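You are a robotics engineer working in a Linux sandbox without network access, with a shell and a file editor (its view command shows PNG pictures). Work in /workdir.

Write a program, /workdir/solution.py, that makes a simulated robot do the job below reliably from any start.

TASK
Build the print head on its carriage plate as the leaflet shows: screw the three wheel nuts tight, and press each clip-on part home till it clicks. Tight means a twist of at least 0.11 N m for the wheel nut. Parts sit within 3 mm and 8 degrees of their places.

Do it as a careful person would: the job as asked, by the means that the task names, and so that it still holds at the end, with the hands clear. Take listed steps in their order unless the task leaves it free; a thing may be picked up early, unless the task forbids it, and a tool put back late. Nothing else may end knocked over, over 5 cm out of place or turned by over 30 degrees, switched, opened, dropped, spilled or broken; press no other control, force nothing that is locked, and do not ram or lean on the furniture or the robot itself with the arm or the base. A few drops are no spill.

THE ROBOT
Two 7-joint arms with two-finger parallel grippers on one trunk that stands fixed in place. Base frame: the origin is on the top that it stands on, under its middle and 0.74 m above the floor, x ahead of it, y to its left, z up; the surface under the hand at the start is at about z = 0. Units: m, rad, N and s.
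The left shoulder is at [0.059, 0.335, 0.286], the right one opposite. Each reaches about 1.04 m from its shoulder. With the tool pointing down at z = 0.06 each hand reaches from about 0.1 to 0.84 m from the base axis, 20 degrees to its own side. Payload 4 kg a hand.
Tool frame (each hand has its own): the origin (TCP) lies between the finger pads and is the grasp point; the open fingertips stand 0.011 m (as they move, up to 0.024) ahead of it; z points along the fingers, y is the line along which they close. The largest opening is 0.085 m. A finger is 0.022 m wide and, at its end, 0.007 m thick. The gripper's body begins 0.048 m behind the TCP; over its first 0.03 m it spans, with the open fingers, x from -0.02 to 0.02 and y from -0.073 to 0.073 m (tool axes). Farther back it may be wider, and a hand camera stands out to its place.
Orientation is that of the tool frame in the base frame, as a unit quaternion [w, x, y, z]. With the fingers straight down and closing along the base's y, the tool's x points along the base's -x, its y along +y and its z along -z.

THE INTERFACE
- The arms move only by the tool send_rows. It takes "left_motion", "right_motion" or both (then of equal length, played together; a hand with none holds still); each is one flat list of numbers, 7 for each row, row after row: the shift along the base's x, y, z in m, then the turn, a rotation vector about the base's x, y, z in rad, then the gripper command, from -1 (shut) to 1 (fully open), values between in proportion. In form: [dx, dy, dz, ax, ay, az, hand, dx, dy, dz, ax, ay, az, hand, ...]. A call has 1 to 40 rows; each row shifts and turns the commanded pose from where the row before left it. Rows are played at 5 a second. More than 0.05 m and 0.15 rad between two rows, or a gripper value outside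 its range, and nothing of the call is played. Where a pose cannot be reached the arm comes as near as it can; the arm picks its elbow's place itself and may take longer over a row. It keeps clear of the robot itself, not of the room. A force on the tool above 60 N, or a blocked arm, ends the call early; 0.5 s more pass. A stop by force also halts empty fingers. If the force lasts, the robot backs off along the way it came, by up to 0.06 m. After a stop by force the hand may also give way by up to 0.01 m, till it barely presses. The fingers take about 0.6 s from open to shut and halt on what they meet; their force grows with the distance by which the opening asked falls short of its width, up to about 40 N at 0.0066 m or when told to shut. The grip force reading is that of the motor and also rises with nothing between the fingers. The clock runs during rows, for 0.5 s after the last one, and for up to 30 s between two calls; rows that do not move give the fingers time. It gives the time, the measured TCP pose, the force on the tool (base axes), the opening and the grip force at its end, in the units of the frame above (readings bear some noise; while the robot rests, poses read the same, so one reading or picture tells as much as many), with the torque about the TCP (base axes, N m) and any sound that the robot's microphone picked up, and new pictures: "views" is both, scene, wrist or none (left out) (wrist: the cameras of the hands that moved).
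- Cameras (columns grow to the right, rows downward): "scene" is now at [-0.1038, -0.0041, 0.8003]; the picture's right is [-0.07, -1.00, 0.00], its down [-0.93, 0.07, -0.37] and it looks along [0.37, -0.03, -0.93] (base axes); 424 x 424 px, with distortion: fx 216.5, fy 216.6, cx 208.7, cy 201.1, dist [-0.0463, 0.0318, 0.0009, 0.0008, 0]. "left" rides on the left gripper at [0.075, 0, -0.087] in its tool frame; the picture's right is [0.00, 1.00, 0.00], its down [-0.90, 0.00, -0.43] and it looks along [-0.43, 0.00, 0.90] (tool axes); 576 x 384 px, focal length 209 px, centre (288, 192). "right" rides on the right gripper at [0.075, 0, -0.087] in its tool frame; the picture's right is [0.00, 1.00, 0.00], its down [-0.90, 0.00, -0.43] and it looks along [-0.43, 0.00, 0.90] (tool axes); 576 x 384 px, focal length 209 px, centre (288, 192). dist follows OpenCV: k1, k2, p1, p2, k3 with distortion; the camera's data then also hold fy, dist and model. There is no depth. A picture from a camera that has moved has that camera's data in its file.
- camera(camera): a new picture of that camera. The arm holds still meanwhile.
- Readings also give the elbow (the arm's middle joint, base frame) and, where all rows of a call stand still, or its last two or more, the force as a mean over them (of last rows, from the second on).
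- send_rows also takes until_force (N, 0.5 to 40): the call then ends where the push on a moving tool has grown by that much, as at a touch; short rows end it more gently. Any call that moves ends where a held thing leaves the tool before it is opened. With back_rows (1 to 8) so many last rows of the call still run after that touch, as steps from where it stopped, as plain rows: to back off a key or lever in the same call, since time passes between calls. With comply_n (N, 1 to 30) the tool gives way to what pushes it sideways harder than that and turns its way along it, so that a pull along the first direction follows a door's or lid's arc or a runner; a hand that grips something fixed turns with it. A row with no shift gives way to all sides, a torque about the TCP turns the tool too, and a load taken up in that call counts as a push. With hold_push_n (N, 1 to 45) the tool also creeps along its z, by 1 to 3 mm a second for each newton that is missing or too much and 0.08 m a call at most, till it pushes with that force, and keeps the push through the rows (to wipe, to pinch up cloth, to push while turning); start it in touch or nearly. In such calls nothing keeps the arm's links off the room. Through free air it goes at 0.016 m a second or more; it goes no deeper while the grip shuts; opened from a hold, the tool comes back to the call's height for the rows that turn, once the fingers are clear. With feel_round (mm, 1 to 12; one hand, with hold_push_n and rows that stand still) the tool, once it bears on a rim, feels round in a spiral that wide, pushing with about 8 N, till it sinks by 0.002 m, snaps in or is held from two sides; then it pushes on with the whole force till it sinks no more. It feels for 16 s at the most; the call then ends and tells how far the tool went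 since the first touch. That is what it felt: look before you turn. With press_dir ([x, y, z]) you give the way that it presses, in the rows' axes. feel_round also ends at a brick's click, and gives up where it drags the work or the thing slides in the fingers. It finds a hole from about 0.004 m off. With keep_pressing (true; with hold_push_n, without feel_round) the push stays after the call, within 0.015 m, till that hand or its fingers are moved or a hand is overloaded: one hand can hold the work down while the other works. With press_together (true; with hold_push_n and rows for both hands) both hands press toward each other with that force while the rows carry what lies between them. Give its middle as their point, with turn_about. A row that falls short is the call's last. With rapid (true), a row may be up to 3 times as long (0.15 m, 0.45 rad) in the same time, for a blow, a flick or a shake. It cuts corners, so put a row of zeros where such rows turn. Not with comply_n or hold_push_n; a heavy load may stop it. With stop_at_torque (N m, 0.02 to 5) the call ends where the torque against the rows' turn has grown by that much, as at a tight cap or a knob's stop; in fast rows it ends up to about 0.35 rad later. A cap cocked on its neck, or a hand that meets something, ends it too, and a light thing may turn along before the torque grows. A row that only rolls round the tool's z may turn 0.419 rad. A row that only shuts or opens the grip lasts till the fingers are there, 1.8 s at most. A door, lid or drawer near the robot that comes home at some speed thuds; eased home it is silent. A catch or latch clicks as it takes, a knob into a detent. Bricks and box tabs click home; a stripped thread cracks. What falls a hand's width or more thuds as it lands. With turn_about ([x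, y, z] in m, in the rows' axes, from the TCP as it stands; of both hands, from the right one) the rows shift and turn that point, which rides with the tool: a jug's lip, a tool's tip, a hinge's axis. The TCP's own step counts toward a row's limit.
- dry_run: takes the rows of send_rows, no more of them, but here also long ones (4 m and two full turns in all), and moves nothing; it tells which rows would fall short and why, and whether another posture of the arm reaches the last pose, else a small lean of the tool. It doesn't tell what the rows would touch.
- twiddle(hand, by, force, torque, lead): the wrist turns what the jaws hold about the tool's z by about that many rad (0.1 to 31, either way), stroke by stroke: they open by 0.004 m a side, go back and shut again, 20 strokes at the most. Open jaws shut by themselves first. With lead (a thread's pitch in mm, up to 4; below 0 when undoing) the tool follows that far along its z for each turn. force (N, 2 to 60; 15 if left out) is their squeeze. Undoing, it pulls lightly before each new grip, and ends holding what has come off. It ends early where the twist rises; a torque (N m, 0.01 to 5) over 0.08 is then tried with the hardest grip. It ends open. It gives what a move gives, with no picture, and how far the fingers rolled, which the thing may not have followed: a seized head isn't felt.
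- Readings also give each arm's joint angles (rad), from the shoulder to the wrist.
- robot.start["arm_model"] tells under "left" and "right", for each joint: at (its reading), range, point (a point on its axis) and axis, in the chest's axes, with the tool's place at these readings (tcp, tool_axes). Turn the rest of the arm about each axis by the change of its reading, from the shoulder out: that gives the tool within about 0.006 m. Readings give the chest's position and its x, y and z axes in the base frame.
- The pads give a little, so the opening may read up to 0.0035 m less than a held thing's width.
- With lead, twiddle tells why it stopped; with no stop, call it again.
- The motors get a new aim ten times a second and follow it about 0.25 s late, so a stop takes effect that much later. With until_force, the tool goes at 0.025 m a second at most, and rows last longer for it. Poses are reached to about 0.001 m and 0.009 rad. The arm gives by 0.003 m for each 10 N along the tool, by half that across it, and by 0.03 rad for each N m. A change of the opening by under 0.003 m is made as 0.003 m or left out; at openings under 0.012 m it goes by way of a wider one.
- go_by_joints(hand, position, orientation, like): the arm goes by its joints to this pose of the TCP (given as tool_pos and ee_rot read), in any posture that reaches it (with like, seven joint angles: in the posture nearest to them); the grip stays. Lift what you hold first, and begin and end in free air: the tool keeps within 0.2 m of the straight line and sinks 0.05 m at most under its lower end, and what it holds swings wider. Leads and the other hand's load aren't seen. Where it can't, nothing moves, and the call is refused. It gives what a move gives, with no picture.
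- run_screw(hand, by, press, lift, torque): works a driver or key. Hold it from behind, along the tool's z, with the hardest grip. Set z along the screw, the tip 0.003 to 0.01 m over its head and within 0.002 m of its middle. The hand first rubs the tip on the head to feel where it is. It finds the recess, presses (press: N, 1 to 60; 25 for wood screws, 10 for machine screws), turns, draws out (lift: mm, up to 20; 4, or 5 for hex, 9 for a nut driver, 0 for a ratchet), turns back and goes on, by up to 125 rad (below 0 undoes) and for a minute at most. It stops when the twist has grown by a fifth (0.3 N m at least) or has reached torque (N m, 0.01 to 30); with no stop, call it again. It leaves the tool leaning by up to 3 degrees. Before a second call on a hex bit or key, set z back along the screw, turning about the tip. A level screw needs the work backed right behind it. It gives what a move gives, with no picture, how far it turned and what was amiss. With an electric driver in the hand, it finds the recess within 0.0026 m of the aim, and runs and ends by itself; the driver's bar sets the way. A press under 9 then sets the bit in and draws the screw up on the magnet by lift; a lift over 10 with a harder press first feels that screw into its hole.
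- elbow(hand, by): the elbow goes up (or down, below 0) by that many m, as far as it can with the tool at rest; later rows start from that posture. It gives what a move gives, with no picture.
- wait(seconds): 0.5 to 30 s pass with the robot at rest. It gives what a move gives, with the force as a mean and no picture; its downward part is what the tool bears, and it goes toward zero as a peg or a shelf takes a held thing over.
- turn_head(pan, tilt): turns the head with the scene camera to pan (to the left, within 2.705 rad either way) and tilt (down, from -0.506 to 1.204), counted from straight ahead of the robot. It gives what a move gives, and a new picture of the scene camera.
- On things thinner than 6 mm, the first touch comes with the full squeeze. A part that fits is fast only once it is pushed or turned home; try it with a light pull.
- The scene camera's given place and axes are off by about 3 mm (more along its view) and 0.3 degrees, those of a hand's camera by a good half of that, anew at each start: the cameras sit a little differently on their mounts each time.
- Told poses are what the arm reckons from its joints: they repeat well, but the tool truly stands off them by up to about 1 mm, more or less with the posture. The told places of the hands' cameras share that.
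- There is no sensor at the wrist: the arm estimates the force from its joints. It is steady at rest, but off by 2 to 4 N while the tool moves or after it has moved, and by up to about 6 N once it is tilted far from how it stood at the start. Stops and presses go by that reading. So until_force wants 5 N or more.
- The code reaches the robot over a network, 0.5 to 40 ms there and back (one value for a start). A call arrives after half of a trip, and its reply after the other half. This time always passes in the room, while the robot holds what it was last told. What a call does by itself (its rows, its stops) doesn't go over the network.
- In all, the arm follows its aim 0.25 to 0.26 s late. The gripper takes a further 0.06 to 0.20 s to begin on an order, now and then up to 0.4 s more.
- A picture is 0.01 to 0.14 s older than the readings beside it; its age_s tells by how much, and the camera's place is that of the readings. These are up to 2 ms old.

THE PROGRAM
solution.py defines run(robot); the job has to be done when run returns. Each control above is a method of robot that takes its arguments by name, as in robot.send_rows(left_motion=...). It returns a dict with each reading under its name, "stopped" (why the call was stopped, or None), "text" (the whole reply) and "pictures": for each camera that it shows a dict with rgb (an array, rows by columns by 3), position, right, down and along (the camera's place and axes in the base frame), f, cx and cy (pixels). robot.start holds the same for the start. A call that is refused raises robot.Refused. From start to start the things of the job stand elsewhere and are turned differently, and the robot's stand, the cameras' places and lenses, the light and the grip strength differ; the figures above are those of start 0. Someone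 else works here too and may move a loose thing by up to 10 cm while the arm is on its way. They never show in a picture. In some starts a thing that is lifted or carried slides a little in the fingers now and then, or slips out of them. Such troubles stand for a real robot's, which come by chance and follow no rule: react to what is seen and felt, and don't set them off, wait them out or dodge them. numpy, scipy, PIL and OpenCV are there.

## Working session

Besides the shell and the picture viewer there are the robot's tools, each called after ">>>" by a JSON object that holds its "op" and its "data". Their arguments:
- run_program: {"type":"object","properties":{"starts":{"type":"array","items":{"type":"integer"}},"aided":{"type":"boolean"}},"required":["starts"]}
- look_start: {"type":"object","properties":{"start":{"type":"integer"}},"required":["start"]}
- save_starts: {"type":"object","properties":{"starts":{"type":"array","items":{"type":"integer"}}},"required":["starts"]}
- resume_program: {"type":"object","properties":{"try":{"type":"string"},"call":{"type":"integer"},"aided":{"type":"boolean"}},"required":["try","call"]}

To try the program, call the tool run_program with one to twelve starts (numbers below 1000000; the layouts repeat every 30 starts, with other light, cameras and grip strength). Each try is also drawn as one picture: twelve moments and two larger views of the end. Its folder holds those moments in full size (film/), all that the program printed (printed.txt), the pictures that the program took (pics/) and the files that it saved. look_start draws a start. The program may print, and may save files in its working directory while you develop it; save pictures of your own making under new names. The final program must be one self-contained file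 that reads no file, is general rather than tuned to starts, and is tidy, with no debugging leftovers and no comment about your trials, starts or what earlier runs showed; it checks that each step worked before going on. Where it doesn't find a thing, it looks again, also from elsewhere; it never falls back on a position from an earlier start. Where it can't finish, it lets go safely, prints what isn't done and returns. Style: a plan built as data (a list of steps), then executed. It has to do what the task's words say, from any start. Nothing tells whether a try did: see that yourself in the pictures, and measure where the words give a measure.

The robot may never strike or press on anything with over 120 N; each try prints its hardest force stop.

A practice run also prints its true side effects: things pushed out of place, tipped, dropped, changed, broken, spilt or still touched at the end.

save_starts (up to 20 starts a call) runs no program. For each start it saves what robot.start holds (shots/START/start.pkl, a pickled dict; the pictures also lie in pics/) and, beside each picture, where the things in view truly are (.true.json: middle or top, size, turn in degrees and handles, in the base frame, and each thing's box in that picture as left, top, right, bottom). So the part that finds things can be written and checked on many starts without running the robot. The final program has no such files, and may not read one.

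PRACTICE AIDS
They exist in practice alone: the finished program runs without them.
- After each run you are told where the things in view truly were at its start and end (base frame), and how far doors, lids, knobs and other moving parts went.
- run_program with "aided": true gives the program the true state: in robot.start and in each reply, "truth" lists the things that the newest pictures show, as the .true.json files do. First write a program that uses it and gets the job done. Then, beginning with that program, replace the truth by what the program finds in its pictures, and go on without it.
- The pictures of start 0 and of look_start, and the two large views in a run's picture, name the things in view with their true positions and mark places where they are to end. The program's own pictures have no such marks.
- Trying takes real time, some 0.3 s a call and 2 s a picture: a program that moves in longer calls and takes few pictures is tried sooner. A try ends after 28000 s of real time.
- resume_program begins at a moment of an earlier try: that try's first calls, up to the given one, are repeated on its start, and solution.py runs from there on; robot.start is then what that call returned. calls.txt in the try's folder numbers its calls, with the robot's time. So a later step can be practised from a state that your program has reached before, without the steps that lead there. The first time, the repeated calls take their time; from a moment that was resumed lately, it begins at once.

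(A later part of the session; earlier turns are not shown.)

View /workdir/v.png

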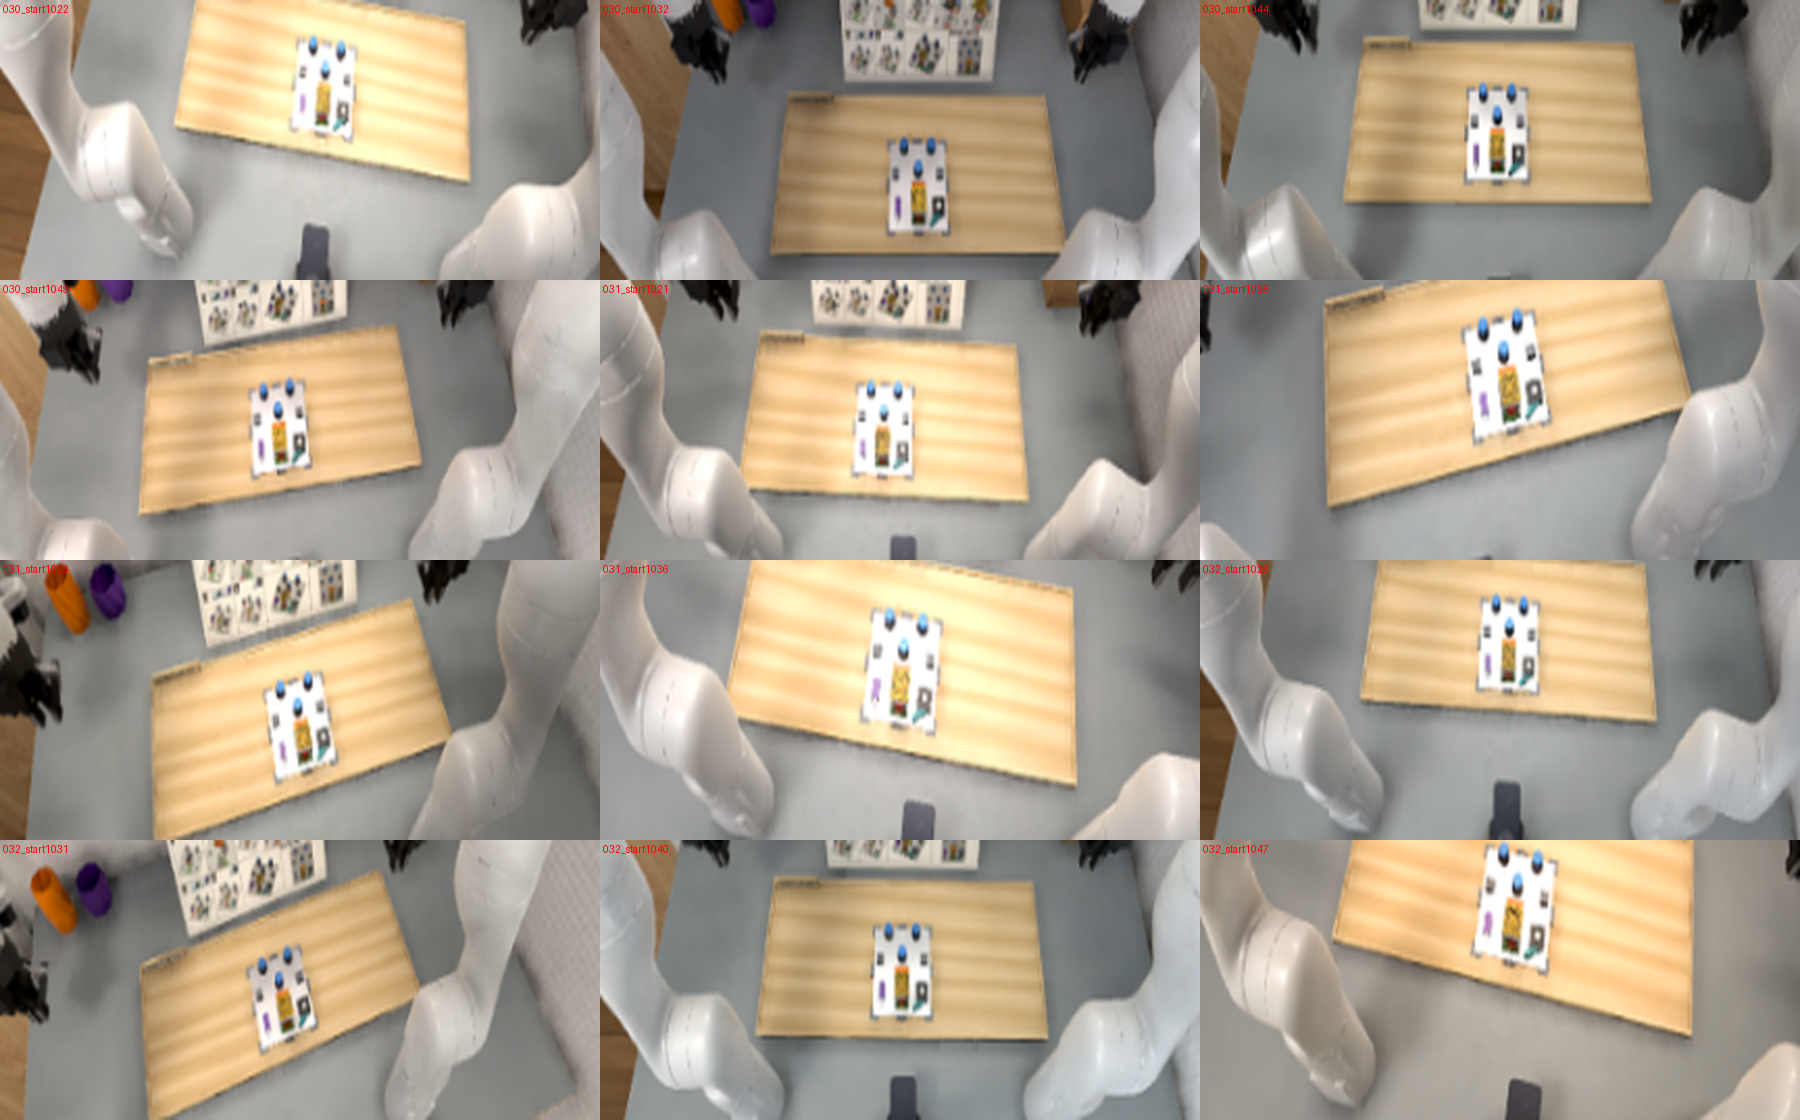

